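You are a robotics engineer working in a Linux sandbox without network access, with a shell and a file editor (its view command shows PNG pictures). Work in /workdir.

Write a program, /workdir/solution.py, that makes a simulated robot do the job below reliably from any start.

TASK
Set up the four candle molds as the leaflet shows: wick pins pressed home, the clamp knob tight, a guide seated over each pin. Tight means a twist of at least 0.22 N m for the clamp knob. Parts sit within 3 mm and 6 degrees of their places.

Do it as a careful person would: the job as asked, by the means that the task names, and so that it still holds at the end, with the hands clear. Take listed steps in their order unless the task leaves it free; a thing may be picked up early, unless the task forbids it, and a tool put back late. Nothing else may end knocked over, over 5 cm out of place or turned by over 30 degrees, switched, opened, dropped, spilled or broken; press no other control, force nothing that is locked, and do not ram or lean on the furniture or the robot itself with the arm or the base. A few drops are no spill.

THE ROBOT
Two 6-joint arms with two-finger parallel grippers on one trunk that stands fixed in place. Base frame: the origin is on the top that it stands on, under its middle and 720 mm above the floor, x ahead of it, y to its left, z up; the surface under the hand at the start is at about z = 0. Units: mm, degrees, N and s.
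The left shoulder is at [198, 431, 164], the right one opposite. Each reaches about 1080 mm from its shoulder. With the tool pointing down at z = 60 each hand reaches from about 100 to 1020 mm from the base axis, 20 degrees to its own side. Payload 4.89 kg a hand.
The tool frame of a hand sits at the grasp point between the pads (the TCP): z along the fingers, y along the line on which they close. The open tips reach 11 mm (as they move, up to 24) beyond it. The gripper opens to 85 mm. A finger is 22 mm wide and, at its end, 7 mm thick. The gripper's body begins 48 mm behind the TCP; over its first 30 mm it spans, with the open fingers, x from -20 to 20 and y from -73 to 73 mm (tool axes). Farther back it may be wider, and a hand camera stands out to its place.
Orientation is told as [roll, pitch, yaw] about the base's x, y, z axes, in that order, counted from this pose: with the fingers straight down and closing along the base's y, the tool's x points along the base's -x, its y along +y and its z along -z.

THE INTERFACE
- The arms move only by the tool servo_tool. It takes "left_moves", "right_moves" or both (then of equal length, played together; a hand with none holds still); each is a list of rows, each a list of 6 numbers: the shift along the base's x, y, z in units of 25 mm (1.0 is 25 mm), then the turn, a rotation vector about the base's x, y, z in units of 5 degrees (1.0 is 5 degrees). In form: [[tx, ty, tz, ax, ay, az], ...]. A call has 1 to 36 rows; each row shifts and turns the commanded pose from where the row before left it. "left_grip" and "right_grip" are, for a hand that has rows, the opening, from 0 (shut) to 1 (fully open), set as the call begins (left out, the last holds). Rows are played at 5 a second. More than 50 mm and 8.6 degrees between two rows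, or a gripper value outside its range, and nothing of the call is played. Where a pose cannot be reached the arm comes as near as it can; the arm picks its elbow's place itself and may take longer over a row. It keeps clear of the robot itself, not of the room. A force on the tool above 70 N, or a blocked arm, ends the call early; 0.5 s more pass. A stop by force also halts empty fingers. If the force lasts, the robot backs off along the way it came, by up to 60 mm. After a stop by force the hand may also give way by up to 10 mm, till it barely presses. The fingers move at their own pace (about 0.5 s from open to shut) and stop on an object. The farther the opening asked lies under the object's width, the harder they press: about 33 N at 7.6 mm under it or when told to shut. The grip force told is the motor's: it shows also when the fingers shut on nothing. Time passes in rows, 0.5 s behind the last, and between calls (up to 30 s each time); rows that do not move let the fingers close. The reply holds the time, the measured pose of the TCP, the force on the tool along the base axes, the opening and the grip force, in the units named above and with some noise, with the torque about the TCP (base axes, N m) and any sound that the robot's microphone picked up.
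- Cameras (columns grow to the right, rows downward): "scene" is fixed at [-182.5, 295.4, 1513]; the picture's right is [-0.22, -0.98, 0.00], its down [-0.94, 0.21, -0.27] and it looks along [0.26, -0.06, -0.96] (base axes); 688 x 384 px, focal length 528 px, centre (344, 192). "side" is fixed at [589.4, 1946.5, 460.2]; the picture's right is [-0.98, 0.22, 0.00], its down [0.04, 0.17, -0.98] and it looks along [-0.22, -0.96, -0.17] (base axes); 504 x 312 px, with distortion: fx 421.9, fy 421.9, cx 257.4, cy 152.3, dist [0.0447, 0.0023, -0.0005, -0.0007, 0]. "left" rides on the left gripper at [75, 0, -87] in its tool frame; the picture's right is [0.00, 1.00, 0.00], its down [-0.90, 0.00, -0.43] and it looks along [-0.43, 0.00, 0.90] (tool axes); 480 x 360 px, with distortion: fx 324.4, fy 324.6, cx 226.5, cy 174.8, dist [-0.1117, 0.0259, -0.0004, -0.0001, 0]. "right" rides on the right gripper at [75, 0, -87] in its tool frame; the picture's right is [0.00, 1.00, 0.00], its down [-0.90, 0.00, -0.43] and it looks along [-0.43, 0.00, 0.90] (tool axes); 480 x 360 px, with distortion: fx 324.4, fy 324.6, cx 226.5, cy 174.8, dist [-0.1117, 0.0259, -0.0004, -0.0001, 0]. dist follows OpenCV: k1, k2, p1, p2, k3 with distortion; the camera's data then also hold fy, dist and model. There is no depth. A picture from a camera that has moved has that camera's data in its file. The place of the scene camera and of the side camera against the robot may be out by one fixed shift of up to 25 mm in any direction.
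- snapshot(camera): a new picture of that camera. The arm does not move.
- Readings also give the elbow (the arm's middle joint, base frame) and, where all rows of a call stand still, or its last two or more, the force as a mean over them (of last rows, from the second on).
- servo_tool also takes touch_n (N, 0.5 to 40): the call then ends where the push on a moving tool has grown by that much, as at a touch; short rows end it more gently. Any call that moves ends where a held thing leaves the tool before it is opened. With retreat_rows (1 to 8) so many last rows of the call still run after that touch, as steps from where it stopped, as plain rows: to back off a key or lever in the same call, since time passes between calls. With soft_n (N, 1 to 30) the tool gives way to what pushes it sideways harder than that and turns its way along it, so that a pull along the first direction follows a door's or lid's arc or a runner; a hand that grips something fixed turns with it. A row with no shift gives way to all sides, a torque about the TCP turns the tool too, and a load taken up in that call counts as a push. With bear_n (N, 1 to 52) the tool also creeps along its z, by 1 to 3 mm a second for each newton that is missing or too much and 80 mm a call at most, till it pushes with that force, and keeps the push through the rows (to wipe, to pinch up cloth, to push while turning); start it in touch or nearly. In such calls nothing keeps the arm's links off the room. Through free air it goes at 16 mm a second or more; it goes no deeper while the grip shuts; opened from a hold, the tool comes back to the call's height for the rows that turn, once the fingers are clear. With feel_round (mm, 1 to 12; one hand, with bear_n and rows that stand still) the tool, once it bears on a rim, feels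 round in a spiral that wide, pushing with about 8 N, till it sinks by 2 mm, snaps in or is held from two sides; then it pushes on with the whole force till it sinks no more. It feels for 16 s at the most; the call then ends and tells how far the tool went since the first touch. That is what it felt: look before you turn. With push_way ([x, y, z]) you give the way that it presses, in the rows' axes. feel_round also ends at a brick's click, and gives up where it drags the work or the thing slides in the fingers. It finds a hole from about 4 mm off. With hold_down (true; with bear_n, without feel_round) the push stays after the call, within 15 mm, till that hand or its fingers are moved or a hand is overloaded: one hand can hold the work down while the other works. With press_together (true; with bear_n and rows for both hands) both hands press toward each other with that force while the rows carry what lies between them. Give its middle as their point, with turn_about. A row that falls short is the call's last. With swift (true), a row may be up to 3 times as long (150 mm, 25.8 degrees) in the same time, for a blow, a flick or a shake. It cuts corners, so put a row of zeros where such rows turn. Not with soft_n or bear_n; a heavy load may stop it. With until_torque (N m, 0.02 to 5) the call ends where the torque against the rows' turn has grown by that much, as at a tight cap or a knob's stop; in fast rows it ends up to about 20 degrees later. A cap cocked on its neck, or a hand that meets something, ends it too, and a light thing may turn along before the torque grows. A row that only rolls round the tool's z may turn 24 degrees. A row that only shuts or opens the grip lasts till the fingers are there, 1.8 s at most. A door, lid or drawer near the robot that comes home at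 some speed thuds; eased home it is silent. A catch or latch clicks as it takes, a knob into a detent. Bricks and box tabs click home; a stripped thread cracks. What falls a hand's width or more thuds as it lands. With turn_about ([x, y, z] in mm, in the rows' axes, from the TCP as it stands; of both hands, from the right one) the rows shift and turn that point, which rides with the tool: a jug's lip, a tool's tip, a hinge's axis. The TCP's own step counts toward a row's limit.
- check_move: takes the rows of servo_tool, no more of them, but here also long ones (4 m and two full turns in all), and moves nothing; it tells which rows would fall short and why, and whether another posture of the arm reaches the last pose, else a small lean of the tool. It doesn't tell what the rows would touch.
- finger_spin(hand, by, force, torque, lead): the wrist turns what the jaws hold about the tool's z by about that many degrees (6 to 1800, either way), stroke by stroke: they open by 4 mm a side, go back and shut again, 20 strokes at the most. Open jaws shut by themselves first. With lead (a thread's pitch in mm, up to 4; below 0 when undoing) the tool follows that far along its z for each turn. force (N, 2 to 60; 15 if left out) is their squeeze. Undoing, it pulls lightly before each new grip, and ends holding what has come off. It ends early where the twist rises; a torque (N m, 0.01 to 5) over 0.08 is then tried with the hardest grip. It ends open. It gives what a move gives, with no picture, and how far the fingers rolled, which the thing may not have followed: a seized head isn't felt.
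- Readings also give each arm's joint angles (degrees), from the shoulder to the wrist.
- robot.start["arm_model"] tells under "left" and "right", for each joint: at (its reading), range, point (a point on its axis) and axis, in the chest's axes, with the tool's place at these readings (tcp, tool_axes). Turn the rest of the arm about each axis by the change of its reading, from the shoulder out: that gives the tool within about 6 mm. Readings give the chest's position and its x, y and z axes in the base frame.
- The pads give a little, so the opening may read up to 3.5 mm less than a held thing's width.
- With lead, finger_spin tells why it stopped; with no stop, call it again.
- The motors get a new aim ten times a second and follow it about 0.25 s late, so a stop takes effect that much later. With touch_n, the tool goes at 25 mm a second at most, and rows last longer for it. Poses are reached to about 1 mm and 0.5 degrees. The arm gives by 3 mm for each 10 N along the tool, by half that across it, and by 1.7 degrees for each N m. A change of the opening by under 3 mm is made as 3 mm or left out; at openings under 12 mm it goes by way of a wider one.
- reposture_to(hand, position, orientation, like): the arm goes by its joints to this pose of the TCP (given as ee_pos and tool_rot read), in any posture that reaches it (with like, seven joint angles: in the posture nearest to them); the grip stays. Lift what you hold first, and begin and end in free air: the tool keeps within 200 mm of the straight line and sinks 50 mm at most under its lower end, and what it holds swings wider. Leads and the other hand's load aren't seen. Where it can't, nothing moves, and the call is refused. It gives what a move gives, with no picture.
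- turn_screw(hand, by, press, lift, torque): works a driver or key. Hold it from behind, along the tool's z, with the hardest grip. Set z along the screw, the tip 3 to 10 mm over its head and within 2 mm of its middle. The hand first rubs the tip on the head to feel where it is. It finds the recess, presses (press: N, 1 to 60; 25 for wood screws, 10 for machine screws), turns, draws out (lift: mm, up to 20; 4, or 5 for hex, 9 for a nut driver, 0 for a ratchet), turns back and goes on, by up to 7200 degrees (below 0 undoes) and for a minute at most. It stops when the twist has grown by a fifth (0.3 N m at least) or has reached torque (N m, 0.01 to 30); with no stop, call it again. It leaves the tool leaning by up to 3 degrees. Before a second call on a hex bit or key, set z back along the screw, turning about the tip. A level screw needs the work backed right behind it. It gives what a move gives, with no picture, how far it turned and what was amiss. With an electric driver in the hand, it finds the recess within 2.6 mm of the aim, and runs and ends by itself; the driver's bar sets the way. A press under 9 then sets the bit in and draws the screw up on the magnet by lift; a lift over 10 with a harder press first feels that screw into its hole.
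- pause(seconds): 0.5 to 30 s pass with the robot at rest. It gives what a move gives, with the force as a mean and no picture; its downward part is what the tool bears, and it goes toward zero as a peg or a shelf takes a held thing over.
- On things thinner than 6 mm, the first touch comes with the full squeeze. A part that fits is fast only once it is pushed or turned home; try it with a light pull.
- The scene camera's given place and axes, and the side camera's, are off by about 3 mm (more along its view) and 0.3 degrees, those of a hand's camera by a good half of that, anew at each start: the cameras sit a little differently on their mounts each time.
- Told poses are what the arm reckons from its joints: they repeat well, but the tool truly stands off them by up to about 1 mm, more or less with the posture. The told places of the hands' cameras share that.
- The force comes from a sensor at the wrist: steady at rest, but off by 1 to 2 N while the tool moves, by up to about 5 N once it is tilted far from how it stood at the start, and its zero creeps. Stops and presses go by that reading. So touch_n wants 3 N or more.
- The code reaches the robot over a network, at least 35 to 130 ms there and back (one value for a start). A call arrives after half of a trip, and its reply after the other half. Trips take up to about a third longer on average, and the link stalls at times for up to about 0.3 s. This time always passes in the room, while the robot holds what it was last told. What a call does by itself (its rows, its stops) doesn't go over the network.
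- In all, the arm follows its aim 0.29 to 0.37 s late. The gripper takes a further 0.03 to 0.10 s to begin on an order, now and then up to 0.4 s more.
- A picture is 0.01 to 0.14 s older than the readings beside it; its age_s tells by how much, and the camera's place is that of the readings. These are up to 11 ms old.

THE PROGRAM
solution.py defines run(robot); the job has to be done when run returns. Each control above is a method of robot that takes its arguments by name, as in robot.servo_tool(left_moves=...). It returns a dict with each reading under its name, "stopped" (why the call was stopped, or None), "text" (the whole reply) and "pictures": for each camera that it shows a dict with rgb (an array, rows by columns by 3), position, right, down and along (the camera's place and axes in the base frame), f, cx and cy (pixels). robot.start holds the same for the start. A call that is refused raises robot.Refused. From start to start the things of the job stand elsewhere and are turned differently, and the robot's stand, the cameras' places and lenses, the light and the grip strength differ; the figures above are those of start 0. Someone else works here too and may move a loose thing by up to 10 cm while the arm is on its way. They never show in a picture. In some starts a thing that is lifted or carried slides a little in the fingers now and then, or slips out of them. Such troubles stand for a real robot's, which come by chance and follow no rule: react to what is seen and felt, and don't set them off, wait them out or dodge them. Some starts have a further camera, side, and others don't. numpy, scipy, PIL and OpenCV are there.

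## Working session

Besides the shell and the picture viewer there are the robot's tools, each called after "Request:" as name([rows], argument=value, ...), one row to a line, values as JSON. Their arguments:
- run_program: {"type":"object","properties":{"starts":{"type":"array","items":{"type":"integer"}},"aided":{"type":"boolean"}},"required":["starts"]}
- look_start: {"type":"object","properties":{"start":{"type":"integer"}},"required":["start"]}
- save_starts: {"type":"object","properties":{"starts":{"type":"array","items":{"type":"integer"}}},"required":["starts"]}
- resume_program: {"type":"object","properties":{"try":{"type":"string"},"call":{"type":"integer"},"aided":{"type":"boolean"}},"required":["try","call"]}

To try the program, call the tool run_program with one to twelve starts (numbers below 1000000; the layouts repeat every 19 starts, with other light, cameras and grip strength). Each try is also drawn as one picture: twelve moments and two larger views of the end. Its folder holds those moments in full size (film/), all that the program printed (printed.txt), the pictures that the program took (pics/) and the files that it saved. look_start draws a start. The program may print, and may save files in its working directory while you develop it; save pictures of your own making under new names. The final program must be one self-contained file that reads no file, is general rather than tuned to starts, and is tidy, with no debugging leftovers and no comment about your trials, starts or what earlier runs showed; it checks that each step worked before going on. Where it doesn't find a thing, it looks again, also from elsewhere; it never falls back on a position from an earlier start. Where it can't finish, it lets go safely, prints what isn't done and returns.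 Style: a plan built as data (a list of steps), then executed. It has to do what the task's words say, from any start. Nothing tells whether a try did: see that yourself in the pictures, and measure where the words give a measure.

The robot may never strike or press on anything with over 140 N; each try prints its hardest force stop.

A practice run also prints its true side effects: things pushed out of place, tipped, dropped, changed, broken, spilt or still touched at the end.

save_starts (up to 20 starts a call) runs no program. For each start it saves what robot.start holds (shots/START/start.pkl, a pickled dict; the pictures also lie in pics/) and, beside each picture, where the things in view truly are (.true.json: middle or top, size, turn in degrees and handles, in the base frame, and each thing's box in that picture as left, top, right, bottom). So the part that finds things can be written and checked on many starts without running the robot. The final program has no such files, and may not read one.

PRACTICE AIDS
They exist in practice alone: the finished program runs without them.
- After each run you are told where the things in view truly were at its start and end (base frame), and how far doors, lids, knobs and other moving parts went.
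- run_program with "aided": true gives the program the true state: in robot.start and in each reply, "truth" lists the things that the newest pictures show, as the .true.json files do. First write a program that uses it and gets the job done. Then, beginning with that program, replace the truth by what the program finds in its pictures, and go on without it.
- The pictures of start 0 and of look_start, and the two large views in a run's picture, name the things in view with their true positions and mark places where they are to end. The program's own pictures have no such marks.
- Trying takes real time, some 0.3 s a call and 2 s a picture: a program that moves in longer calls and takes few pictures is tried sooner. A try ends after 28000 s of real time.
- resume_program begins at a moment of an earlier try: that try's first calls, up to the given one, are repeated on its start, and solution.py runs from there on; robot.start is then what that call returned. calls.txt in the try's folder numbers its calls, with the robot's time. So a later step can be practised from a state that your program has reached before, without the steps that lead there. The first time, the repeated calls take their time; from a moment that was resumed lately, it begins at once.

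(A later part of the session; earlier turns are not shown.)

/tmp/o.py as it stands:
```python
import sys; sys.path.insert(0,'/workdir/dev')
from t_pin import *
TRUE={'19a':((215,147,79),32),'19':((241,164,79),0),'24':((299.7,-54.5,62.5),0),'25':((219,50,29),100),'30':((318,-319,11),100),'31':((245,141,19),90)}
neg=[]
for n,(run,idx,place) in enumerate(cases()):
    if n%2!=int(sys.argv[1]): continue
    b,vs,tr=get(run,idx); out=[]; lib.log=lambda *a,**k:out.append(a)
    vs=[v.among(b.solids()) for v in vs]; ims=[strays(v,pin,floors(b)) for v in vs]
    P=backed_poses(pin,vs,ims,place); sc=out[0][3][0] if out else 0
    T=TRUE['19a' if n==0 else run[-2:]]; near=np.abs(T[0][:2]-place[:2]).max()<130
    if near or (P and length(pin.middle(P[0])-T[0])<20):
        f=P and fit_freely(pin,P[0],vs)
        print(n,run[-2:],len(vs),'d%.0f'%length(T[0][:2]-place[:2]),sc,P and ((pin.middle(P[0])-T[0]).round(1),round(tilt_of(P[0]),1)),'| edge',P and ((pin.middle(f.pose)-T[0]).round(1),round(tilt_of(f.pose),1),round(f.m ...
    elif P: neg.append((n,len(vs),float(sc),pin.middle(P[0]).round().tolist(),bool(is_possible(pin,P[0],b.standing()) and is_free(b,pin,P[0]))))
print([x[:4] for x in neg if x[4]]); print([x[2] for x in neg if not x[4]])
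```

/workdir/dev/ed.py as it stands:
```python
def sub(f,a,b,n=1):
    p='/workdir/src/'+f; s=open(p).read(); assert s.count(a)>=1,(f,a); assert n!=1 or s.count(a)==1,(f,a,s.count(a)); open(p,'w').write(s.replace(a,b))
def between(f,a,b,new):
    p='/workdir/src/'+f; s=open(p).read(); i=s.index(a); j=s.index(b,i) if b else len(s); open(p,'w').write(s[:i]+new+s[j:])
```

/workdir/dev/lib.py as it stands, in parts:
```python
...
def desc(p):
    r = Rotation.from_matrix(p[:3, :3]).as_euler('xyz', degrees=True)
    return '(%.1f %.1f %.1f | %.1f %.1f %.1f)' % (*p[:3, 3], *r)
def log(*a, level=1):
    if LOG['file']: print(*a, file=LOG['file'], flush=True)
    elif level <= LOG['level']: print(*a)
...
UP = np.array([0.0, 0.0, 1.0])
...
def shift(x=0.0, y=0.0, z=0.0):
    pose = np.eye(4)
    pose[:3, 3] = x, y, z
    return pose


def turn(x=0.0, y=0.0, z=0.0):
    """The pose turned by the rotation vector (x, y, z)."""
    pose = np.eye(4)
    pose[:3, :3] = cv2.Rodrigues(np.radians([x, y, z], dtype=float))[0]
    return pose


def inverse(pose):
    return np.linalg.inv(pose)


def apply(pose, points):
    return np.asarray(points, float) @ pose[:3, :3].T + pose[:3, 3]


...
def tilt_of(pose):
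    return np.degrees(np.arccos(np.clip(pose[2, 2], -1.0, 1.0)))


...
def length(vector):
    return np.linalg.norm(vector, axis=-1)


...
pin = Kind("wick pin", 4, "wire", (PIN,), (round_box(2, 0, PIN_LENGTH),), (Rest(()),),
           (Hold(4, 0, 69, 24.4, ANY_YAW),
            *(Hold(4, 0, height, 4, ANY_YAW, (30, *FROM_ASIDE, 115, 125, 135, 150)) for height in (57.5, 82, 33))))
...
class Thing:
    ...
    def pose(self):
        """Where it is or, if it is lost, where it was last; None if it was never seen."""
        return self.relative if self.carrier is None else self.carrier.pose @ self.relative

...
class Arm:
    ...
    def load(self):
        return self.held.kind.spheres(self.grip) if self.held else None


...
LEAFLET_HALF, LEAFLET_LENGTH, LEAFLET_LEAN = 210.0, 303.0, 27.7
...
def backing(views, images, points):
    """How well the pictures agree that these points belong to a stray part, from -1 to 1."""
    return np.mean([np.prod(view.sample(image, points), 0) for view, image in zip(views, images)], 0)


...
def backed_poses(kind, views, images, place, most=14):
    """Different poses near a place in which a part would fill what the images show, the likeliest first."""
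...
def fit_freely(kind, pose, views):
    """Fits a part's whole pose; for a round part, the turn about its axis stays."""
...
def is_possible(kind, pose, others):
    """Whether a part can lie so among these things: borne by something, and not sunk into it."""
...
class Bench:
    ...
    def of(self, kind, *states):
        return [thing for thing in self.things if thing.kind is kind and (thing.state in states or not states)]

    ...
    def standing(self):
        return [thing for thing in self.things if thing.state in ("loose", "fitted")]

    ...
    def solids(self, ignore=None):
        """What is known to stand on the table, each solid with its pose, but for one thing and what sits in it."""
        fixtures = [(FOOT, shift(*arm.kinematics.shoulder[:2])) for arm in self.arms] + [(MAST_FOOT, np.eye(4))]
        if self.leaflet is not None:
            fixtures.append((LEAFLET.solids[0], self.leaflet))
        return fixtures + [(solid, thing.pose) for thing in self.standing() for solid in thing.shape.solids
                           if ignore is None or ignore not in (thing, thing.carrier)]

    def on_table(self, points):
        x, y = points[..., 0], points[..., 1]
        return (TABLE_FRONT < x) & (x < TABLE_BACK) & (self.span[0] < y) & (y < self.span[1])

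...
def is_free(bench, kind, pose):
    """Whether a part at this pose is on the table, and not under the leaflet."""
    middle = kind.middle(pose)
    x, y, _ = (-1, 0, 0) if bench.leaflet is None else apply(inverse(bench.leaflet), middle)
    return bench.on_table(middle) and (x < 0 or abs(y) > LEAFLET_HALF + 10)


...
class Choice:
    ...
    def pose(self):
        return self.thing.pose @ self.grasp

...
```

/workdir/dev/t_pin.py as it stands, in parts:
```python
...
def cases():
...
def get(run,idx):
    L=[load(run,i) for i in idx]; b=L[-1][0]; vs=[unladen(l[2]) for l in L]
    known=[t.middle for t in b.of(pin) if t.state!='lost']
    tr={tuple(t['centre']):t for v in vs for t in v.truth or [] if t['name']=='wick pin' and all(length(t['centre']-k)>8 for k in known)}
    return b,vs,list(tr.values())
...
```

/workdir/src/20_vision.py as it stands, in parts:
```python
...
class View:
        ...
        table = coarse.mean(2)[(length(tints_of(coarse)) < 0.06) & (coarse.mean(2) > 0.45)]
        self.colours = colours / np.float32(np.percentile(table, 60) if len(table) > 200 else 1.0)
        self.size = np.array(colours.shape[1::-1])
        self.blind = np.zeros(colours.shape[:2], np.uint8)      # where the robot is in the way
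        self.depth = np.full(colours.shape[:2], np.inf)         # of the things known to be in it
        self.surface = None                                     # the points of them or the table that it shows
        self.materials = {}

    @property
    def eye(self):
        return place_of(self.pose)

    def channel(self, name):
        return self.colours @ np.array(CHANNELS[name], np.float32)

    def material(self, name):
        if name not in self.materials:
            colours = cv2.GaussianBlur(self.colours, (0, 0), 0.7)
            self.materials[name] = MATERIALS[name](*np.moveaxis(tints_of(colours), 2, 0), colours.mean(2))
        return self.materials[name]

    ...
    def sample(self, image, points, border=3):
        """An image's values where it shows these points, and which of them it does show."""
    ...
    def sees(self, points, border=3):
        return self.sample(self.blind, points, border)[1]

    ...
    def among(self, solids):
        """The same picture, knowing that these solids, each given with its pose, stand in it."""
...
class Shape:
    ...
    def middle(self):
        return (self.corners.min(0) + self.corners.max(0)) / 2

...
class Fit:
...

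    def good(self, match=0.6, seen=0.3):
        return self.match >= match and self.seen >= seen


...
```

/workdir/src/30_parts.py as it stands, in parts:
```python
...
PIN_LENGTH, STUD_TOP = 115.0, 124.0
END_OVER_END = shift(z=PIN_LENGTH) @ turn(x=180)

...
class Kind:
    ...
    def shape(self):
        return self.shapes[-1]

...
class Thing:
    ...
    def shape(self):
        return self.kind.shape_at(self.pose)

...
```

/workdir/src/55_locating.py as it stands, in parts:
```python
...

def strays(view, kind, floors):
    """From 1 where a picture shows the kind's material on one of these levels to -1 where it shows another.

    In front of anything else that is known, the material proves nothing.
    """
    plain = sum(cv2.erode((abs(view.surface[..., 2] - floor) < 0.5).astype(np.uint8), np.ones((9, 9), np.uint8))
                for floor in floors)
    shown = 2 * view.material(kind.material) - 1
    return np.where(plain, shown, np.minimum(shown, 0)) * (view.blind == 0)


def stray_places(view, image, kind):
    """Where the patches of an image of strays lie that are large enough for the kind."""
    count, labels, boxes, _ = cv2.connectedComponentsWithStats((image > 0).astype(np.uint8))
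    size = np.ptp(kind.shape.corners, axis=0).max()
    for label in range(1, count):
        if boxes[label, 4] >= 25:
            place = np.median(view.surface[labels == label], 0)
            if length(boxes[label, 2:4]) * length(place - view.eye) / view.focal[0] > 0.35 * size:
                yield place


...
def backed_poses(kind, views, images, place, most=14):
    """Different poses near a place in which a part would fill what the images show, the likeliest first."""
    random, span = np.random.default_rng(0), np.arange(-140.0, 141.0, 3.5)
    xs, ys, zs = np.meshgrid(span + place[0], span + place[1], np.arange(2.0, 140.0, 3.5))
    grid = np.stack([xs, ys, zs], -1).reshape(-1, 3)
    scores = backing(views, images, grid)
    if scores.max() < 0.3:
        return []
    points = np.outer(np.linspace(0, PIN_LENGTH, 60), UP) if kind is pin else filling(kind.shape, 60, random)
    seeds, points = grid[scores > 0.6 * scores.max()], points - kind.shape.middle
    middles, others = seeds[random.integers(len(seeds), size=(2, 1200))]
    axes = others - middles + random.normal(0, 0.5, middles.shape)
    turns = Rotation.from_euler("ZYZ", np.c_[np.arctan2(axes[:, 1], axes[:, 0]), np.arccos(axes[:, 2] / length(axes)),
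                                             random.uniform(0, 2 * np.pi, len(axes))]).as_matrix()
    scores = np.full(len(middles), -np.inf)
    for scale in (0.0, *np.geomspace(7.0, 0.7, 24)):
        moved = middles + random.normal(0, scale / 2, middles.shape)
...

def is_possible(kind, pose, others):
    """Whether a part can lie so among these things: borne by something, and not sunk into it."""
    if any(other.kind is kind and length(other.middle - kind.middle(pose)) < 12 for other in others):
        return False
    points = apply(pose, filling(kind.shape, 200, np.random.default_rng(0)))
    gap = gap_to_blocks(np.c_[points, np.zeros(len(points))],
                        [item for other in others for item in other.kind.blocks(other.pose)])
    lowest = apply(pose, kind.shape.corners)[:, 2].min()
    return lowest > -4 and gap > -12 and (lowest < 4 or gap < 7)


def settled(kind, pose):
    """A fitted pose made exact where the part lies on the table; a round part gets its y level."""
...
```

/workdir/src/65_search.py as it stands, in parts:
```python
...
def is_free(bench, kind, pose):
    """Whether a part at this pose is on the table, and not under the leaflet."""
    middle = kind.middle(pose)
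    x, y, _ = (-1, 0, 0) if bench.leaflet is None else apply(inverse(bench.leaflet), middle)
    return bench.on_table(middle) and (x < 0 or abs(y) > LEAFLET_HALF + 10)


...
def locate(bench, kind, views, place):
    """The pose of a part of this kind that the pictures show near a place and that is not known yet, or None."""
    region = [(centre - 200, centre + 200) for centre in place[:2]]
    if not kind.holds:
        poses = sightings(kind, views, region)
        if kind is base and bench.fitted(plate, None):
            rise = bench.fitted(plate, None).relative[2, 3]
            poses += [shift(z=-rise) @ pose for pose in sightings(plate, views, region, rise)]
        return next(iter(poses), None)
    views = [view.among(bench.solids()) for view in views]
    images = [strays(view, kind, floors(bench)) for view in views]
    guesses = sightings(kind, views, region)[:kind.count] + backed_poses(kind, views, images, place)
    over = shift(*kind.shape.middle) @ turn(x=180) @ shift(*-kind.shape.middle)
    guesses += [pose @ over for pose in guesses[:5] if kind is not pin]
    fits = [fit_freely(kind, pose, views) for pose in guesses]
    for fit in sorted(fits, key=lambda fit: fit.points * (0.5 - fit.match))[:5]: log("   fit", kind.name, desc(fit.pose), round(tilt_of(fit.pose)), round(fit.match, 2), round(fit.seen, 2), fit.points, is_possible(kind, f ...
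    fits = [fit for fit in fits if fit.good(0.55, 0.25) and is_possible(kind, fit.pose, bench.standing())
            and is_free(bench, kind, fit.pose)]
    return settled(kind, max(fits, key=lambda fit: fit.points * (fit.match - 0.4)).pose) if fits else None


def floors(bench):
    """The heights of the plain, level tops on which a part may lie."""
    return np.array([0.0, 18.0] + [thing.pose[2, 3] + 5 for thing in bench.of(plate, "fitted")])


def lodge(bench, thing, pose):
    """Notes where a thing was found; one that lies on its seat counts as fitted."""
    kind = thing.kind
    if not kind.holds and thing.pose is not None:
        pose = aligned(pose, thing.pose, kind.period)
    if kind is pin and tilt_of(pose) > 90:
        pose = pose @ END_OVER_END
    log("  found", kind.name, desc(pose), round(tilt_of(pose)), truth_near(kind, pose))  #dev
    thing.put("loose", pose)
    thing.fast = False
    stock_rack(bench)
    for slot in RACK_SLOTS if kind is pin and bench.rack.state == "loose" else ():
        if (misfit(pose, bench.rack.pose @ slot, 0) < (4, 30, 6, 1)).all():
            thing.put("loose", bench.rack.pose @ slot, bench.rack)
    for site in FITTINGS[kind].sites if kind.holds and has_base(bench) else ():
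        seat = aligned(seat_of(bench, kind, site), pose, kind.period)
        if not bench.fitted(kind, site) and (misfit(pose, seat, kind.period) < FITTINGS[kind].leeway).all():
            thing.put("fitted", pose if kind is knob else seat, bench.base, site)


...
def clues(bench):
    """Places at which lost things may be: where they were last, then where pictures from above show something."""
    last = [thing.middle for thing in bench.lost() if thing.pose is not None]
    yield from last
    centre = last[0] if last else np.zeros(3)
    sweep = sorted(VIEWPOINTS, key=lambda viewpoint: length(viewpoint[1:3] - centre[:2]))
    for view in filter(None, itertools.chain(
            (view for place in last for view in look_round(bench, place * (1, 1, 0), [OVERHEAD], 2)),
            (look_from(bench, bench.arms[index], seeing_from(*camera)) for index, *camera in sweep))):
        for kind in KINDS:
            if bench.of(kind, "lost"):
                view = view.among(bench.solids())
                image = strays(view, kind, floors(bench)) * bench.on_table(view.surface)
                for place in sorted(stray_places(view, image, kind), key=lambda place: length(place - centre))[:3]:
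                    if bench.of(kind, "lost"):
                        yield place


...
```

View /tmp/a.png

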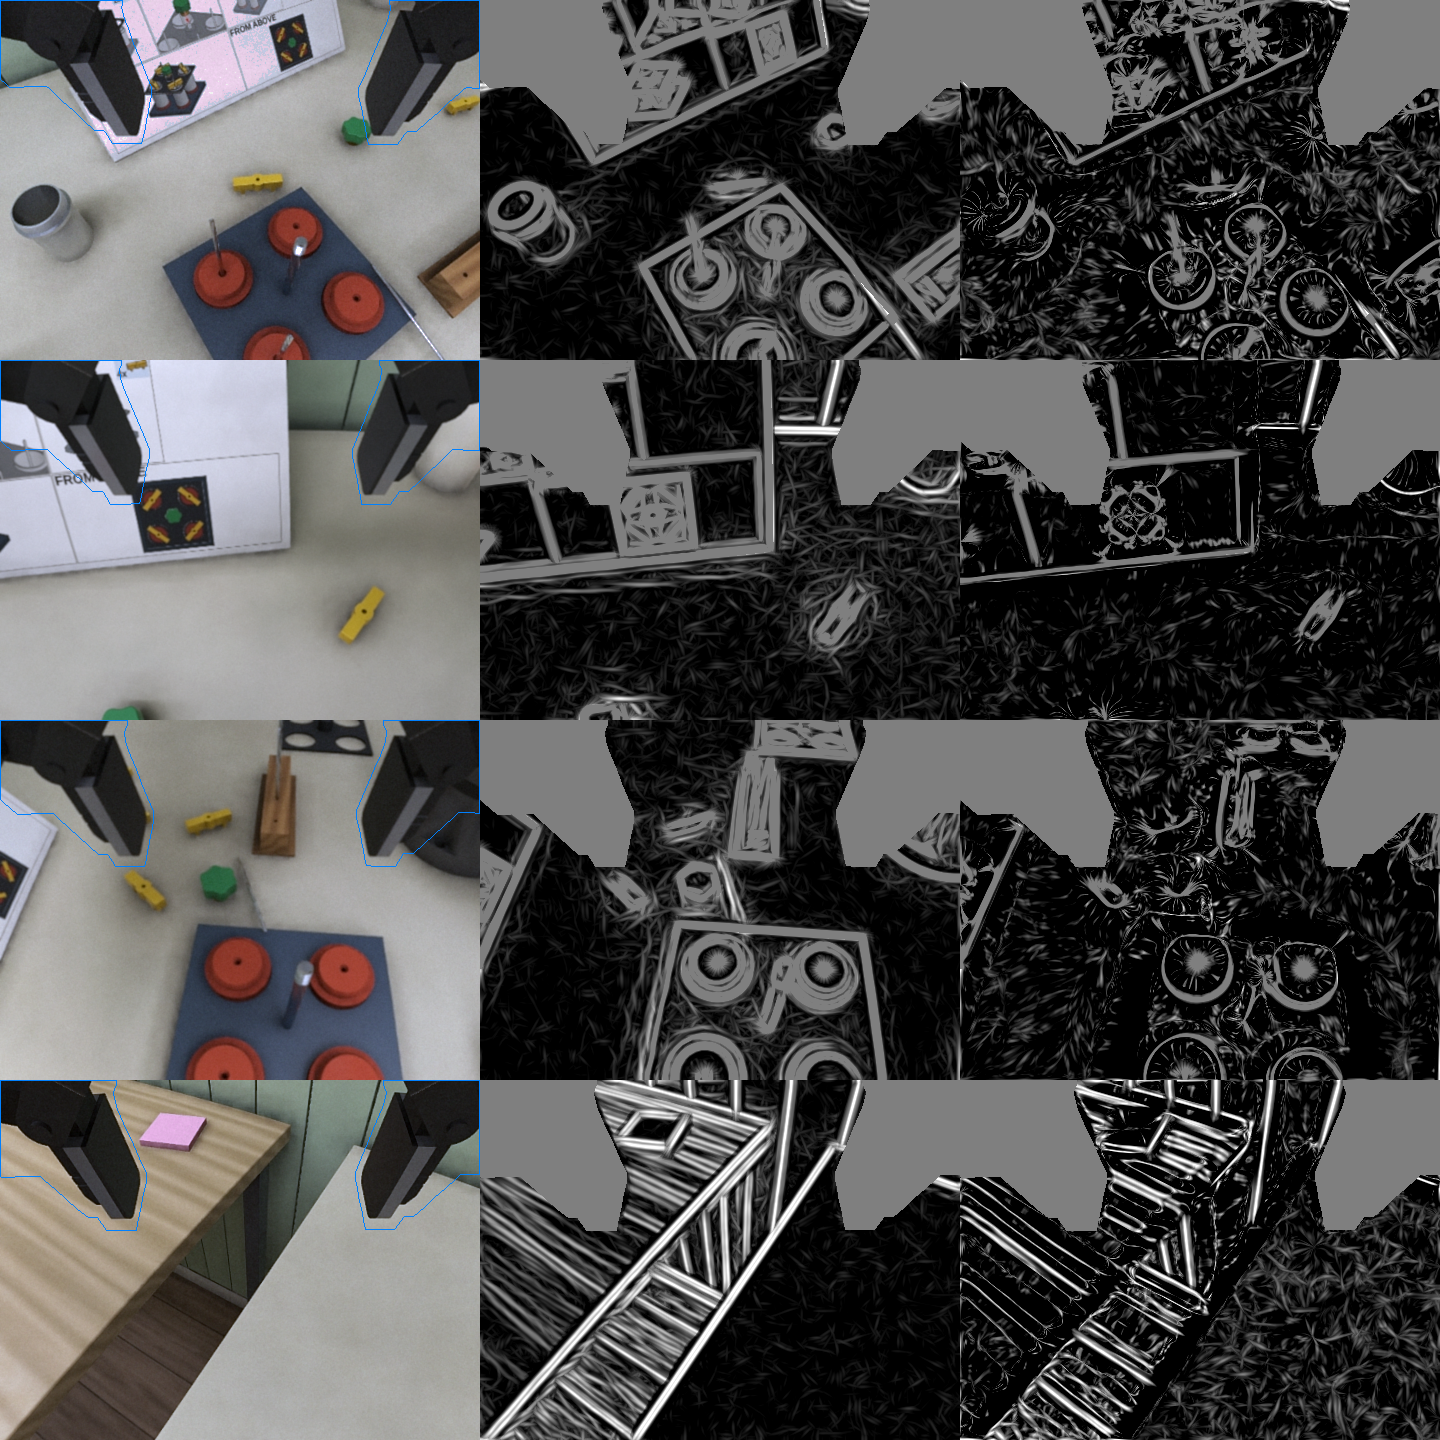

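```bash
cd /workdir/dev; python3 - <<'E'
from ed import *
between('55_locating.py','def strays(','def stray_places','''def strays(view, kind, floors):
    """From 1 where a picture shows the kind's material on one of the floors, given as masks, to -1 where it shows
    another. In front of anything else that is known, and at a floor's edge, the material proves nothing."""
    margin = np.ones((17, 17) if kind is pin else (9, 9), np.uint8)
    plain = sum(cv2.erode(floor.astype(np.uint8), margin) for floor in floors)
    shown = 2 * view.material(kind.material) - 1
    return np.where(plain, shown, np.minimum(shown, 0)) * (view.blind == 0)


''')
between('65_search.py','def floors(','def lodge','''def floors(bench, view):
    """Masks of the plain, level tops in a picture on which a part may lie."""
    levels = [0.0, 18.0] + [thing.pose[2, 3] + 5 for thing in bench.of(plate, "fitted")]
    return [(abs(view.surface[..., 2] - level) < 0.5) & bench.on_table(view.surface) for level in levels]


''')
sub('65_search.py','strays(view, kind, floors(bench)) for view','strays(view, kind, floors(bench, view)) for view')
sub('65_search.py','strays(view, kind, floors(bench)) * bench.on_table(view.surface)','strays(view, kind, floors(bench, view))')
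E
./build.sh; sed -i 's/floors(b)/floors(b,v)/' /tmp/o.py; grep -n "def restore" -A14 off.py; (OMP_NUM_THREADS=1 python3 /tmp/o.py 0 > /tmp/o0 2>&1 & OMP_NUM_THREADS=1 python3 /tmp/o.py 1 > /tmp/o1 2>&1; wait); cat /tmp/o0 /tmp/o1 | sed 's/array//g' | cut -c1-900
```

```text
6:def restore(b,st):
7-    for t,(name,state,c,rel,site) in zip(b.things,st['things']):
8-        t.state,t.relative,t.site=state,rel,site; t.carrier=None if c is None else b.things[c]
9-    b.leaflet=st['leaflet']; b.span=st['span'] if 'side' not in st and 'span' in st else (OFF[b.robot.n%19]-700,OFF[b.robot.n%19]+700)
10-OFF=[200,0,100,100,200,200,200,200,0,200,-100,-200,200,100,0,0,-100,100,200]
11-class Rb:
12-    offline=True
13-    class Refused(Exception): pass
14-    def __init__(s,n): s.start=pickle.load(open(f'/workdir/shots/{n%19}/start.pkl','rb')); s.rows=0; s.n=n
15-def play(a,poses,opening=None,**o):
16-    poses=list(poses); a.robot.rows+=len(poses)+3
17-    if not poses: return None
18-    a.pose=a.aim=poses[-1]; a.reply['clock']=a.robot.rows/5
19-    if opening is not None:
20-        h=sys._getframe(2).f_locals.get('hold') if sys._getframe(2).f_code.co_name=='close_on' else None
0 19 4 d30 0.27 (([-2.8, -0.7,  3.7]), np.float64(32.9)) | edge (([-0. ,  0.6, -0.9]), np.float64(32.2), 0.89)
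4 19 4 d137 0.17 (([ 0.3, -0.3, -1.3]), np.float64(0.4)) | edge (([-0.3, -0.6, -1.1]), np.float64(0.3), 0.86)
24 25 4 d52 0.25 (([  9.4,  31.2, -25.8]), np.float64(87.0)) | edge (([ 10.9,  37.3, -28.3]), np.float64(88.1), 0.61)
38 30 4 d26 0.31 (([ 2.5, -2.5, -0.8]), np.float64(100.1)) | edge (([ 0.7, -0. ,  1.1]), np.float64(100.4), 0.81)
42 30 4 d138 0.29 (([  3.6,  -1.1, -10.3]), np.float64(90.6)) | edge (([ 1.2, -0.7,  0.6]), np.float64(100.6), 0.85)
44 30 3 d40 0.35 (([ 1.1, -1.3, -2.6]), np.float64(98.4)) | edge (([1.1, 0.2, 0.4]), np.float64(100.0), 0.77)
52 30 4 d97 0.25 (([ 0.4,  0.4, -0.8]), np.float64(98.2)) | edge (([ 1.2, -0.2,  0.6]), np.float64(100.2), 0.76)
54 30 3 d4 0.28 (([ 3.7,  4.3, -9.5]), np.float64(89.6)) | edge (([ 1.3, -0.2,  0.4]), np.float64(80.4), 0.8)
64 31 4 d17 0.09 [] | edge []
68 31 4 d6 0.11 [] | edge []
78 31 4 d6 0.06 [] | edge []
80 31 4 d142 0 [] | edge []
[]
[0.5, 0.25, 0.41, 0.21, 0.26, 0.41, 0.4, 0.3, 0.22, 0.45, 0.45]
1 19 4 d1 0.11 [] | edge []
3 19 3 d112 0.3 (([ 3.7, 11.9, 59.2]), np.float64(40.1)) | edge (([ 1.1,  7.8, 55.6]), np.float64(40.0), 0.39)
5 24 4 d4 0.3 (([ 0.4, -0.1,  4.5]), np.float64(3.4)) | edge (([-0.2, -0.3, -1.1]), np.float64(2.4), 0.89)
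23 25 4 d52 0.3 (([-0.3,  2.6,  0.6]), np.float64(77.6)) | edge (([-0.8, -0.5,  1.4]), np.float64(80.3), 0.89)
25 25 4 d7 0.27 (([ 1.5, 19.1, -4.8]), np.float64(78.4)) | edge (([ 0.2, 19.1, -1.7]), np.float64(80.4), 0.87)
31 25 4 d65 0.26 (([  9.2,  25.1, -22.4]), np.float64(89.6)) | edge (([ 11.4,  13.4, -26.4]), np.float64(87.9), 0.55)
37 30 4 d97 0.28 (([-0.3,  3.6, -0.6]), np.float64(80.2)) | edge (([1.2, 0.1, 1. ]), np.float64(80.0), 0.73)
57 30 4 d137 0.28 (([  4.2,  -4.7, -10.4]), np.float64(90.1)) | edge (([ 1.1, -0.2,  0.6]), np.float64(100.5), 0.9)
67 31 4 d136 0 [] | edge []
[(79, 4, 0.19, [556.0, 237.0, 59.0])]
[0.35, 0.33, 0.16, 0.22, 0.41, 0.5, 0.5, 0.23, 0.19, 0.23, 0.44]
```

```bash
cd /workdir/dev; cat > /tmp/o2.py <<'E'
import sys; sys.path.insert(0,'/workdir/dev')
from t_pin import *
TRUE={'19a':((215,147,79),32),'19':((241,164,79),0),'24':((299.7,-54.5,62.5),0),'25':((219,50,29),100),'30':((318,-319,11),100),'31':((205,142,21),90)}
def st(view,fl,m):
    plain = sum(cv2.erode(floor.astype(np.uint8), np.ones((m,m),np.uint8)) for floor in fl)
    shown = 2 * view.material('wire') - 1
    return np.where(plain, shown, np.minimum(shown, 0)) * (view.blind == 0)
R=[]
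for n,(run,idx,place) in enumerate(cases()):
    if n%2!=int(sys.argv[1]): continue
    b,vs,tr=get(run,idx); lib.log=lambda *a,**k:None
    vs=[v.among(b.solids()) for v in vs]
    T=TRUE['19a' if n==0 else run[-2:]]
    for m in (7,11,17):
        ims=[st(v,floors(b,v),m) for v in vs]
        for p in backed_poses(pin,vs,ims,place):
            f=fit_freely(pin,p,vs); pts=apply(f.pose,np.outer(np.linspace(0,115,60),UP))
            if is_possible(pin,f.pose,b.standing()) and is_free(b,pin,f.pose):
                R.append(dict(n=n,run=run[-2:],nv=len(vs),m=m,pose=f.pose,match=f.match,seen=f.seen,points=f.points,d=pin.middle(f.pose)-T[0],back=backing(vs,ims,pts).mean(),
                    raw=np.mean([np.prod(v.sample(v.material('wire'),pts),0).sum()/max(1,v.sees(pts).sum()) for v in vs if v.sees(pts).sum()>10] or [0]),near=length(T[0][:2]-place[:2])))
pickle.dump(R,open('/tmp/R%s.pkl'%sys.argv[1],'wb'))
E
time (OMP_NUM_THREADS=1 python3 /tmp/o2.py 0 > /tmp/o0 2>&1 & OMP_NUM_THREADS=1 python3 /tmp/o2.py 1 > /tmp/o1 2>&1; wait); cat /tmp/o0 /tmp/o1
cat > /tmp/r.py <<'E'
import pickle,numpy as np
R=sum((pickle.load(open(f'/tmp/R{i}.pkl','rb')) for i in (0,1)),[])
for n in sorted({r['n'] for r in R}):
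    s=''
    for m in (7,11,17):
        c=[r for r in R if r['n']==n and r['m']==m and r['match']>.55 and r['seen']>.25]
        if c:
            r=max(c,key=lambda r:r['points']*(r['match']-.4)); s+=' | m%d %s %.2f b%.2f r%.2f'%(m,r['d'].round().astype(int),r['match'],r['back'],r['raw'])
    if s: print(n,r['run'],r['nv'],s)
E
python3 /tmp/r.py
```

```text
0 19 4  | m7 [-5 -2  8] 0.86 b0.30 r0.84 | m11 [-5 -2  8] 0.86 b0.27 r0.84 | m17 [-5 -2  8] 0.87 b0.24 r0.84
1 19 4  | m7 [ 0  0 11] 0.78 b0.17 r0.82 | m11 [0 0 0] 0.83 b0.17 r0.86
2 19 4  | m7 [133  19 -79] 0.75 b-0.03 r0.67 | m11 [ 331 -120  -27] 0.75 b0.18 r0.81
3 19 3  | m7 [ 0  0 10] 0.82 b0.21 r0.83 | m11 [ 0  0 10] 0.83 b0.16 r0.83
4 19 4  | m7 [ 0 -1  9] 0.81 b0.26 r0.82 | m11 [ 0 -1  9] 0.80 b0.22 r0.82 | m17 [ 0 -1 -1] 0.86 b0.16 r0.87
5 24 4  | m7 [-1 -1 28] 0.73 b0.22 r0.74 | m11 [-1 -1 26] 0.75 b0.22 r0.75 | m17 [-1 -1 25] 0.76 b0.19 r0.75
6 24 4  | m7 [225 260 -58] 0.88 b0.37 r0.76 | m11 [225 260 -58] 0.88 b0.05 r0.76
8 24 4  | m7 [ 63 277 -62] 0.63 b-0.00 r0.75
11 24 4  | m7 [ 64 277 -64] 0.60 b0.30 r0.80 | m11 [ 64 277 -64] 0.60 b0.03 r0.80
16 24 4  | m7 [ 65 230 -61] 0.78 b0.39 r0.76 | m11 [ 65 226 -61] 0.77 b0.20 r0.75
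18 24 4  | m7 [ 68 238 -54] 0.68 b-0.02 r0.54 | m11 [ 67 284 -55] 0.66 b-0.13 r0.61
19 24 3  | m7 [236 405 -58] 0.82 b0.07 r0.67 | m11 [236 375  -6] 0.60 b-0.12 r0.59 | m17 [303 470 -44] 0.89 b0.15 r0.82
21 24 4  | m7 [236 406 -56] 0.70 b0.04 r0.62 | m11 [236 413 -56] 0.66 b-0.04 r0.61
23 25 4  | m7 [-1  0  1] 0.90 b0.41 r0.90 | m11 [-1  0  1] 0.90 b0.37 r0.90 | m17 [-1  0  1] 0.90 b0.30 r0.90
24 25 4  | m7 [-1  0  1] 0.89 b0.34 r0.85 | m11 [-1  0  1] 0.88 b0.29 r0.85 | m17 [-1  0  1] 0.89 b0.25 r0.85
25 25 4  | m7 [-1  0  2] 0.94 b0.37 r0.88 | m11 [-1  0  2] 0.95 b0.31 r0.88 | m17 [-1  1  1] 0.94 b0.26 r0.88
26 25 4  | m7 [326 -49 -24] 0.81 b0.10 r0.65 | m11 [326 -49 -24] 0.81 b-0.03 r0.65
27 25 4  | m11 [328  51 -23] 0.70 b-0.09 r0.63
28 25 4  | m7 [141 140 -29] 0.71 b0.07 r0.60
29 25 4  | m7 [328 -41 -16] 0.73 b-0.03 r0.75
30 25 4  | m7 [330 117 -23] 0.77 b0.16 r0.67 | m11 [330 122 -23] 0.77 b-0.00 r0.67
31 25 4  | m7 [-1  0  2] 0.94 b0.33 r0.85 | m11 [-1  0  2] 0.94 b0.28 r0.85 | m17 [-1  1  1] 0.94 b0.24 r0.85
34 25 4  | m7 [325 -52 -24] 0.81 b0.02 r0.72
35 25 4  | m7 [331 151 -24] 0.84 b-0.04 r0.66
37 30 4  | m7 [1 0 1] 0.73 b0.30 r0.71 | m11 [1 0 1] 0.73 b0.26 r0.71 | m17 [1 0 1] 0.73 b0.22 r0.71
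38 30 4  | m7 [1 0 1] 0.81 b0.33 r0.72 | m11 [1 0 1] 0.81 b0.29 r0.72 | m17 [1 0 1] 0.81 b0.25 r0.72
40 30 4  | m11 [242  62  -4] 0.69 b-0.07 r0.60
41 30 4  | m7 [237 136  -6] 0.69 b0.22 r0.75 | m11 [237 136  -6] 0.70 b0.07 r0.75
42 30 4  | m7 [ 1 -1  1] 0.87 b0.25 r0.72 | m11 [ 1 -1  1] 0.86 b0.21 r0.72 | m17 [ 1 -1  1] 0.87 b0.15 r0.72
43 30 4  | m7 [246 -49  -5] 0.64 b-0.01 r0.60 | m11 [246 -42  -6] 0.67 b-0.05 r0.60
44 30 3  | m7 [1 0 0] 0.79 b0.37 r0.73 | m11 [1 0 0] 0.79 b0.31 r0.73 | m17 [1 1 0] 0.79 b0.29 r0.73
46 30 4  | m7 [238 126  -5] 0.86 b-0.03 r0.61
48 30 3  | m7 [236 168  -5] 0.66 b0.06 r0.60
52 30 4  | m7 [1 0 1] 0.76 b0.27 r0.69 | m11 [1 0 1] 0.76 b0.24 r0.69 | m17 [1 0 1] 0.76 b0.18 r0.69
53 30 4  | m7 [233 258  -5] 0.78 b0.00 r0.64
54 30 3  | m7 [1 0 0] 0.77 b0.31 r0.70 | m11 [1 0 0] 0.78 b0.26 r0.70 | m17 [1 0 0] 0.80 b0.23 r0.70
55 30 3  | m7 [238 171  -6] 0.87 b0.04 r0.64 | m11 [238 149  -5] 0.85 b-0.00 r0.64
56 30 4  | m7 [242  59  -5] 0.76 b-0.03 r0.63
57 30 4  | m7 [1 0 1] 0.91 b0.26 r0.72 | m11 [1 0 1] 0.91 b0.23 r0.72 | m17 [1 0 1] 0.91 b0.16 r0.72
58 30 4  | m7 [246 -46  -5] 0.73 b-0.00 r0.57 | m11 [245 -34  -6] 0.73 b-0.03 r0.59
64 31 4  | m7 [-12   1   0] 0.90 b0.29 r0.80
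65 31 4  | m7 [157 102 -20] 0.76 b0.20 r0.64 | m11 [157 102 -20] 0.74 b0.02 r0.64
67 31 4  | m7 [160 103 -12] 0.76 b-0.04 r0.54
68 31 4  | m7 [6 0 0] 0.93 b0.36 r0.85 | m11 [6 0 0] 0.92 b0.16 r0.85
70 31 4  | m7 [333  10 -15] 0.81 b0.04 r0.62 | m11 [335  -7 -15] 0.75 b-0.03 r0.62
71 31 4  | m7 [336   5 -16] 0.80 b-0.00 r0.70
72 31 4  | m7 [158  90 -21] 0.76 b0.18 r0.71 | m11 [157  98 -21] 0.74 b0.00 r0.73
73 31 4  | m7 [ 355 -150  -16] 0.79 b-0.02 r0.61 | m11 [ 358 -177  -16] 0.76 b-0.07 r0.63
77 31 4  | m7 [340 -47 -16] 0.74 b0.02 r0.79
78 31 4  | m7 [-11   1   0] 0.94 b0.35 r0.80 | m11 [-12   1   0] 0.94 b0.15 r0.80
79 31 4  | m7 [156 111 -20] 0.74 b0.17 r0.63 | m11 [156 119 -20] 0.76 b0.00 r0.62
80 31 4  | m7 [160  68 -19] 0.90 b0.17 r0.72 | m11 [160  80 -16] 0.81 b-0.00 r0.69
81 31 4  | m7 [ 358 -182  -15] 0.73 b0.07 r0.74
82 31 4  | m7 [338 -29 -15] 0.92 b-0.04 r0.63
83 31 4  | m7 [340 -44 -15] 0.79 b0.14 r0.65 | m11 [ 361 -197  -15] 0.61 b-0.06 r0.63
real	2m14.579s
user	3m50.792s
sys	0m2.406s
```

```bash
cd /workdir/dev; python3 - <<'E'
from ed import *
between('55_locating.py','def strays(','def stray_places','''def strays(view, kind, plain):
    """From 1 where a picture shows the kind's material before a plain ground to -1 where it shows another.

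    In front of anything else that is known, the material proves nothing.
    """
    shown = 2 * view.material(kind.material) - 1
    return np.where(plain, shown, np.minimum(shown, 0)) * (view.blind == 0)


''')
between('65_search.py','def floors(','def lodge','''def plain_ground(bench, view, kind):
    """Where a picture shows the level tops on which a part may lie, off their edges, which look like pins."""
    margins = {0.0: 17 if kind is pin else 9, 18.0: 7} | {thing.pose[2, 3] + 5: 7 for thing in bench.of(plate, "fitted")}
    heights = np.where(bench.on_table(view.surface), view.surface[..., 2], np.inf)
    return sum(cv2.erode(np.uint8(abs(heights - level) < 0.5), np.ones((margin, margin), np.uint8))
               for level, margin in margins.items())


''')
sub('65_search.py','strays(view, kind, floors(bench, view)) for view','strays(view, kind, plain_ground(bench, view, kind)) for view')
sub('65_search.py','strays(view, kind, floors(bench, view))','strays(view, kind, plain_ground(bench, view, kind))')
between('65_search.py','    over = shift(*kind.shape.middle)','def plain_ground','''    fits = credible_fits(bench, kind, guesses, views, images)
    fits += credible_fits(bench, kind, [twin for pose in [fit.pose for fit in fits[:2]] or guesses[:5]
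                                        for twin in lookalikes(kind, pose)], views, images)
    return settled(kind, max(fits, key=lambda fit: fit.support).pose) if fits else None


def credible_fits(bench, kind, guesses, views, images):
    """The fits from these guesses that can be believed, the best supported first."""
    fits = sorted((fit_freely(kind, pose, views) for pose in guesses), key=lambda fit: -fit.support)
    for fit in fits[:3]: log("   fit", kind.name, desc(fit.pose), round(tilt_of(fit.pose)), round(fit.match, 2), round(fit.seen, 2), fit.points, is_possible(kind, fit.pose, bench.standing()), backing(views, images, apply(fit.pose, PIN_AXIS)).mean().round(2))  #dev
    return [fit for fit in fits if fit.good(0.55, 0.25) and is_possible(kind, fit.pose, bench.standing())
            and is_free(bench, kind, fit.pose)
            and (kind is not pin or fit.good(0.65) and backing(views, images, apply(fit.pose, PIN_AXIS)).mean() > 0.1)]


''')
sub('55_locating.py','def is_possible','''def lookalikes(kind, pose):
    """Poses that pictures hardly tell from this one: a pin slid along itself, another part turned over."""
    if kind is pin:
        return [pose @ shift(z=z) for z in (-24, -16, -8, 8, 16, 24)]
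    return [pose @ shift(*kind.shape.middle) @ turn(x=180) @ shift(*-kind.shape.middle)]


def is_possible''')
sub('55_locating.py','np.outer(np.linspace(0, PIN_LENGTH, 60), UP) if','PIN_AXIS if')
sub('30_parts.py','END_OVER_END = shift','PIN_AXIS = np.outer(np.linspace(0, PIN_LENGTH, 60), UP)\nEND_OVER_END = shift')
sub('20_vision.py','    def good(self','''    @property
    def support(self):
        return self.points * (self.match - 0.4)

    def good(self''')
sub('65_search.py','(x < 0 or abs(y) > LEAFLET_HALF + 10)','(x < -6 or abs(y) > LEAFLET_HALF + 20)')
sub('65_search.py','x, y, _ = (-1, 0, 0) if bench.leaflet is None else apply(inverse(bench.leaflet), middle)','x, y, _ = (-np.inf, 0, 0) if bench.leaflet is None else apply(inverse(bench.leaflet), middle)')
E
./build.sh; cat > /tmp/o2.py <<'E'
import sys; sys.path.insert(0,'/workdir/dev')
from t_pin import *
TRUE={'19a':((215,147,79),32),'19':((241,164,79),0),'24':((299.7,-54.5,62.5),0),'25':((219,50,29),100),'30':((318,-319,11),100),'31':((205,142,21),90)}
for n,(run,idx,place) in enumerate(cases()):
    if n%2!=int(sys.argv[1]): continue
    b,vs,tr=get(run,idx); lib.log=lambda *a,**k:None; t0=time.process_time()
    T=TRUE['19a' if n==0 else run[-2:]]; near=length(T[0][:2]-place[:2]); p=locate(b,pin,vs,place)
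    if p is not None or near<100: print(n,run[-2:],'d%d'%near,None if p is None else ((pin.middle(p)-T[0]).round(1),round(tilt_of(p),1)),'%.0fs'%(time.process_time()-t0))
E
time (OMP_NUM_THREADS=1 python3 /tmp/o2.py 0 > /tmp/o0 2>&1 & OMP_NUM_THREADS=1 python3 /tmp/o2.py 1 > /tmp/o1 2>&1; wait); cat /tmp/o0 /tmp/o1 | sed 's/array//; s/np.float64//' | sort -n
```

```text
0 19 d29 (([-4.5, -2.2,  7.6]), (147.8)) 2s
1 19 d1 (([-0.3, -0.3, 10.9]), (0.1)) 2s
3 19 d111 (([-0.2, -0.4,  9.5]), (0.0)) 2s
4 19 d136 (([-0.3, -0.6,  9. ]), (0.2)) 2s
5 24 d4 (([-1. , -1.1, 28.5]), (2.2)) 2s
23 25 d52 (([-0.8, -0.1,  1.3]), (80.3)) 2s
24 25 d52 (([-0.9,  0.2,  1.2]), (99.8)) 2s
25 25 d7 (([-1.2,  0.7,  1.4]), (99.6)) 2s
31 25 d64 (([-1.4,  0.5,  1.5]), (99.5)) 2s
37 30 d97 (([ 1.2, -0. ,  1.1]), (100.2)) 2s
38 30 d26 (([ 0.7, -0. ,  1.3]), (100.4)) 2s
42 30 d138 (([ 1.2, -0.6,  1.6]), (100.6)) 2s
44 30 d39 (([ 1.3, -0. ,  0.3]), (80.6)) 2s
52 30 d97 (([ 1.2, -0.2,  1.1]), (100.2)) 2s
54 30 d4 (([ 1.3, -0.1,  0.6]), (99.6)) 2s
57 30 d137 (([ 1.1, -0.2,  1.5]), (100.5)) 2s
64 31 d27 (([-11.5,   0.8,  -0.1]), (90.3)) 2s
67 31 d171 (([-11. ,   0.5,  -0.3]), (90.6)) 2s
68 31 d34 (([5.7, 0.1, 0.2]), (89.6)) 2s
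78 31 d34 (([-11.6,   0.8,  -0. ]), (90.7)) 3s
80 31 d175 (([ 8. , -0.3,  0.3]), (92.2)) 2s
real	1m22.131s
user	2m22.791s
sys	0m1.485s
```

```bash
cd /workdir/dev; python3 - <<'E'
from ed import *
between('65_search.py','    fits = credible_fits(bench, kind, guesses','def plain_ground','''    over = shift(*kind.shape.middle) @ turn(x=180) @ shift(*-kind.shape.middle)
    guesses += [pose @ over for pose in guesses[:5] if kind is not pin]
    fits = [fit_freely(kind, pose, views) for pose in guesses]
    fits = filter(None, (pin_fit(fit, views, images) for fit in fits)) if kind is pin else fits
    fits = list(fits)  #dev
    for fit in sorted(fits, key=lambda fit: fit.points * (0.4 - fit.match))[:3]: log("   fit", kind.name, desc(fit.pose), round(tilt_of(fit.pose)), round(fit.match, 2), round(fit.seen, 2), fit.points, is_possible(kind, fit.pose, bench.standing()))  #dev
    fits = [fit for fit in fits if fit.good(0.55, 0.25) and is_possible(kind, fit.pose, bench.standing())
            and is_free(bench, kind, fit.pose)]
    return settled(kind, max(fits, key=lambda fit: fit.points * (fit.match - 0.4)).pose) if fits else None


''')
between('55_locating.py','def lookalikes','def is_possible','''def pin_fit(fit, views, images):
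    """A pin's fit slid to where its ends show, which edges hardly tell; None unless it clearly lies on a pin."""
    poses = [fit.pose @ shift(z=z) for z in range(-36, 37, 2)]
    scores = backing(views, images, np.array([apply(pose, PIN_AXIS) for pose in poses])).mean(1)
    return replace(fit, pose=poses[scores.argmax()]) if fit.match > 0.65 and scores.max() > 0.12 else None


''')
sub('20_vision.py','''    @property
    def support(self):
        return self.points * (self.match - 0.4)

''','')
E
./build.sh; time (OMP_NUM_THREADS=1 python3 /tmp/o2.py 0 > /tmp/o0 2>&1 & OMP_NUM_THREADS=1 python3 /tmp/o2.py 1 > /tmp/o1 2>&1; wait); cat /tmp/o0 /tmp/o1 | sed 's/array//; s/np.float64//' | sort -n
```

```text
0 19 d29 (([ 1.8,  1.8, -4.3]), (147.8)) 2s
1 19 d1 (([-0.3, -0.3, -3.6]), (0.2)) 2s
3 19 d111 (([-0.2, -0.4,  0.8]), (0.0)) 1s
4 19 d136 (([-0.3, -0.6,  0.9]), (179.8)) 2s
5 24 d4 (([-0.2, -0.3, -0.6]), (177.7)) 2s
23 25 d52 (([-0.7,  1.8,  1. ]), (80.3)) 2s
24 25 d52 (([-0.9,  0.2,  1.2]), (99.8)) 2s
25 25 d7 (([-1.2,  0.7,  1.4]), (99.6)) 2s
31 25 d64 (([-1.2,  2.4,  1.2]), (99.5)) 2s
37 30 d97 (([0.7, 1.9, 1.4]), (79.8)) 2s
38 30 d26 (([0.7, 0. , 1.3]), (100.3)) 2s
42 30 d138 (([0.7, 1.3, 1.6]), (100.6)) 2s
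44 30 d39 (([0.3, 3.8, 0.7]), (80.6)) 1s
52 30 d97 (([ 1.2, -0.2,  1.1]), (100.2)) 2s
54 30 d4 (([0.8, 1.8, 0.7]), (99.6)) 1s
57 30 d137 (([ 1.1, -0.2,  1.5]), (100.5)) 2s
64 31 d27 (([-5. ,  0.6, -0. ]), (90.4)) 2s
67 31 d171 (([15.6, -0.9, -0.5]), (91.7)) 2s
68 31 d34 (([-10.3,   0.9,   0.3]), (89.6)) 2s
78 31 d34 (([-9.3,  0.7, -0. ]), (90.7)) 2s
real	1m2.663s
user	1m57.971s
sys	0m1.505s
```

```bash
cd /workdir; grep -n "take wick pin" -B3 -A8 runs/029_start31/log.txt | cut -c1-200 | tail -40; grep -n "found wick" runs/029_*/log.txt | cut -c1-200
```

```text
300-   stop left stopped in row 26 (left hand): the force on the tool changed by as much as was asked; the  3.3 (313.7 270.7 83.5 | -0.1 0.2 -131.5) [1.2 1.  1.9] 536.9
--
302-  lowered -1.3 True [ 1.4 -0. ] [1.2 1.  1.9] 3.3
303-  snapped True (-1.1 0.7 -1.3 | -0.3 0.2 -0.0)
304-== insert wick pin 2 540 real 674 cpu 57
305:take wick pin left (196.0 38.9 74.0 | 0.0 0.0 -120.4) 0 28.0 [0. 0. 1.] 540.3
306-  [v046 left]
307-  sight pin rack (0.3 0.1 0.0 | 0.0 0.0 0.3) 1.0 0.83
308-  [v047 left]
309-  sight pin rack (-0.2 0.3 0.0 | 0.0 0.0 -0.1) 0.99 0.59
310-  closed 3.3 31.5 [-0.07  0.37  0.55] (196.2 39.2 74.2 | 0.1 0.0 -120.0)
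311-  [v048 left]
312-  sight mold base (0.2 0.4 0.0 | 0.0 0.0 0.0) 0.92 0.65
313-   stop left stopped in row 27 (left hand): the force on the tool changed by as much as was asked; the  3.3 (229.0 265.2 83.5 | -0.2 -0.4 -56.3) [ 2.1 -0.3  2.3] 580.4
--
315-  lowered -1.7 True [ 0.6 -0.2] [ 2.1 -0.3  2.3] 3.3
316-  snapped True (-0.9 0.5 -1.7 | 0.5 0.2 0.0)
317-== insert wick pin 3 584 real 738 cpu 58
318:take wick pin right (195.4 -0.9 74.0 | 0.0 0.0 59.7) 0 28.0 [0. 0. 1.] 346.8
319-  [v049 right]
320-  sight pin rack (-0.0 -0.2 0.0 | 0.0 0.0 0.1) 0.99 0.82
321-  [v050 right]
322-  sight pin rack (0.3 -0.4 0.0 | 0.0 0.0 0.1) 0.98 0.55
323-  closed 3.3 31.5 [ 0.39 -0.01  0.42] (196.3 -0.8 74.9 | 0.1 0.0 59.7)
324-   stop right stopped in row 15 (right hand): the held thing left the tool; the commanded pose is now th 0.0 (231.1 149.5 230.2 | 0.1 0.1 50.6) [-0.6 -0.2 -0.2] 619.0
325-   SOUND ['heard: thud'] 619.0
326-!! insert wick pin 3: the wick pin has left the right hand
--
373-   fit wick pin (180.9 142.6 21.4 | 93.1 -47.5 85.6) 92 0.71 0.89 277 True
374-  found wick pin (295.7 138.4 17.2 | -0.0 -87.9 -2.1) 88 TRUE off [ -9. 125.  56.] tilt 0
375-== insert wick pin 3 812 real 978 cpu 65
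376:take wick pin left (277.4 132.3 43.4 | 21.5 45.1 12.9) 3 28.0 [-0. -0. -1.] 812.0
377-  [v070 left]
378-  sight wick pin (0.0 0.9 -0.3 | 0.2 -0.0 0.0) 0.61 1.0
379-  [v071 left]
380-  sight wick pin (0.0 -0.4 -0.7 | 0.3 -0.0 0.0) 0.71 1.0
381-  closed 0.0 27.6 [ 2.66 -0.44  7.76] (279.5 133.0 41.2 | 21.3 45.0 12.9)
382-!! insert wick pin 3: the wick pin is not where it should be
383-== find what is lost 845 real 1008 cpu 65
384-  examine [239. 141.  19.]
runs/029_start19/log.txt:917:  found wick pin (245.9 166.9 20.3 | 0.0 -32.2 31.9) 32 TRUE off [-5. -4. 10.] tilt 32
runs/029_start19/log.txt:976:  found wick pin (240.9 163.3 20.4 | -0.2 -0.0 58.7) 0 TRUE off [0. 1. 1.] tilt 0
runs/029_start24/log.txt:276:  found wick pin (525.4 132.7 2.0 | 0.0 -86.1 86.0) 86 TRUE off [-205.  167.   69.] tilt 0
runs/029_start31/log.txt:374:  found wick pin (295.7 138.4 17.2 | -0.0 -87.9 -2.1) 88 TRUE off [ -9. 125.  56.] tilt 0
```

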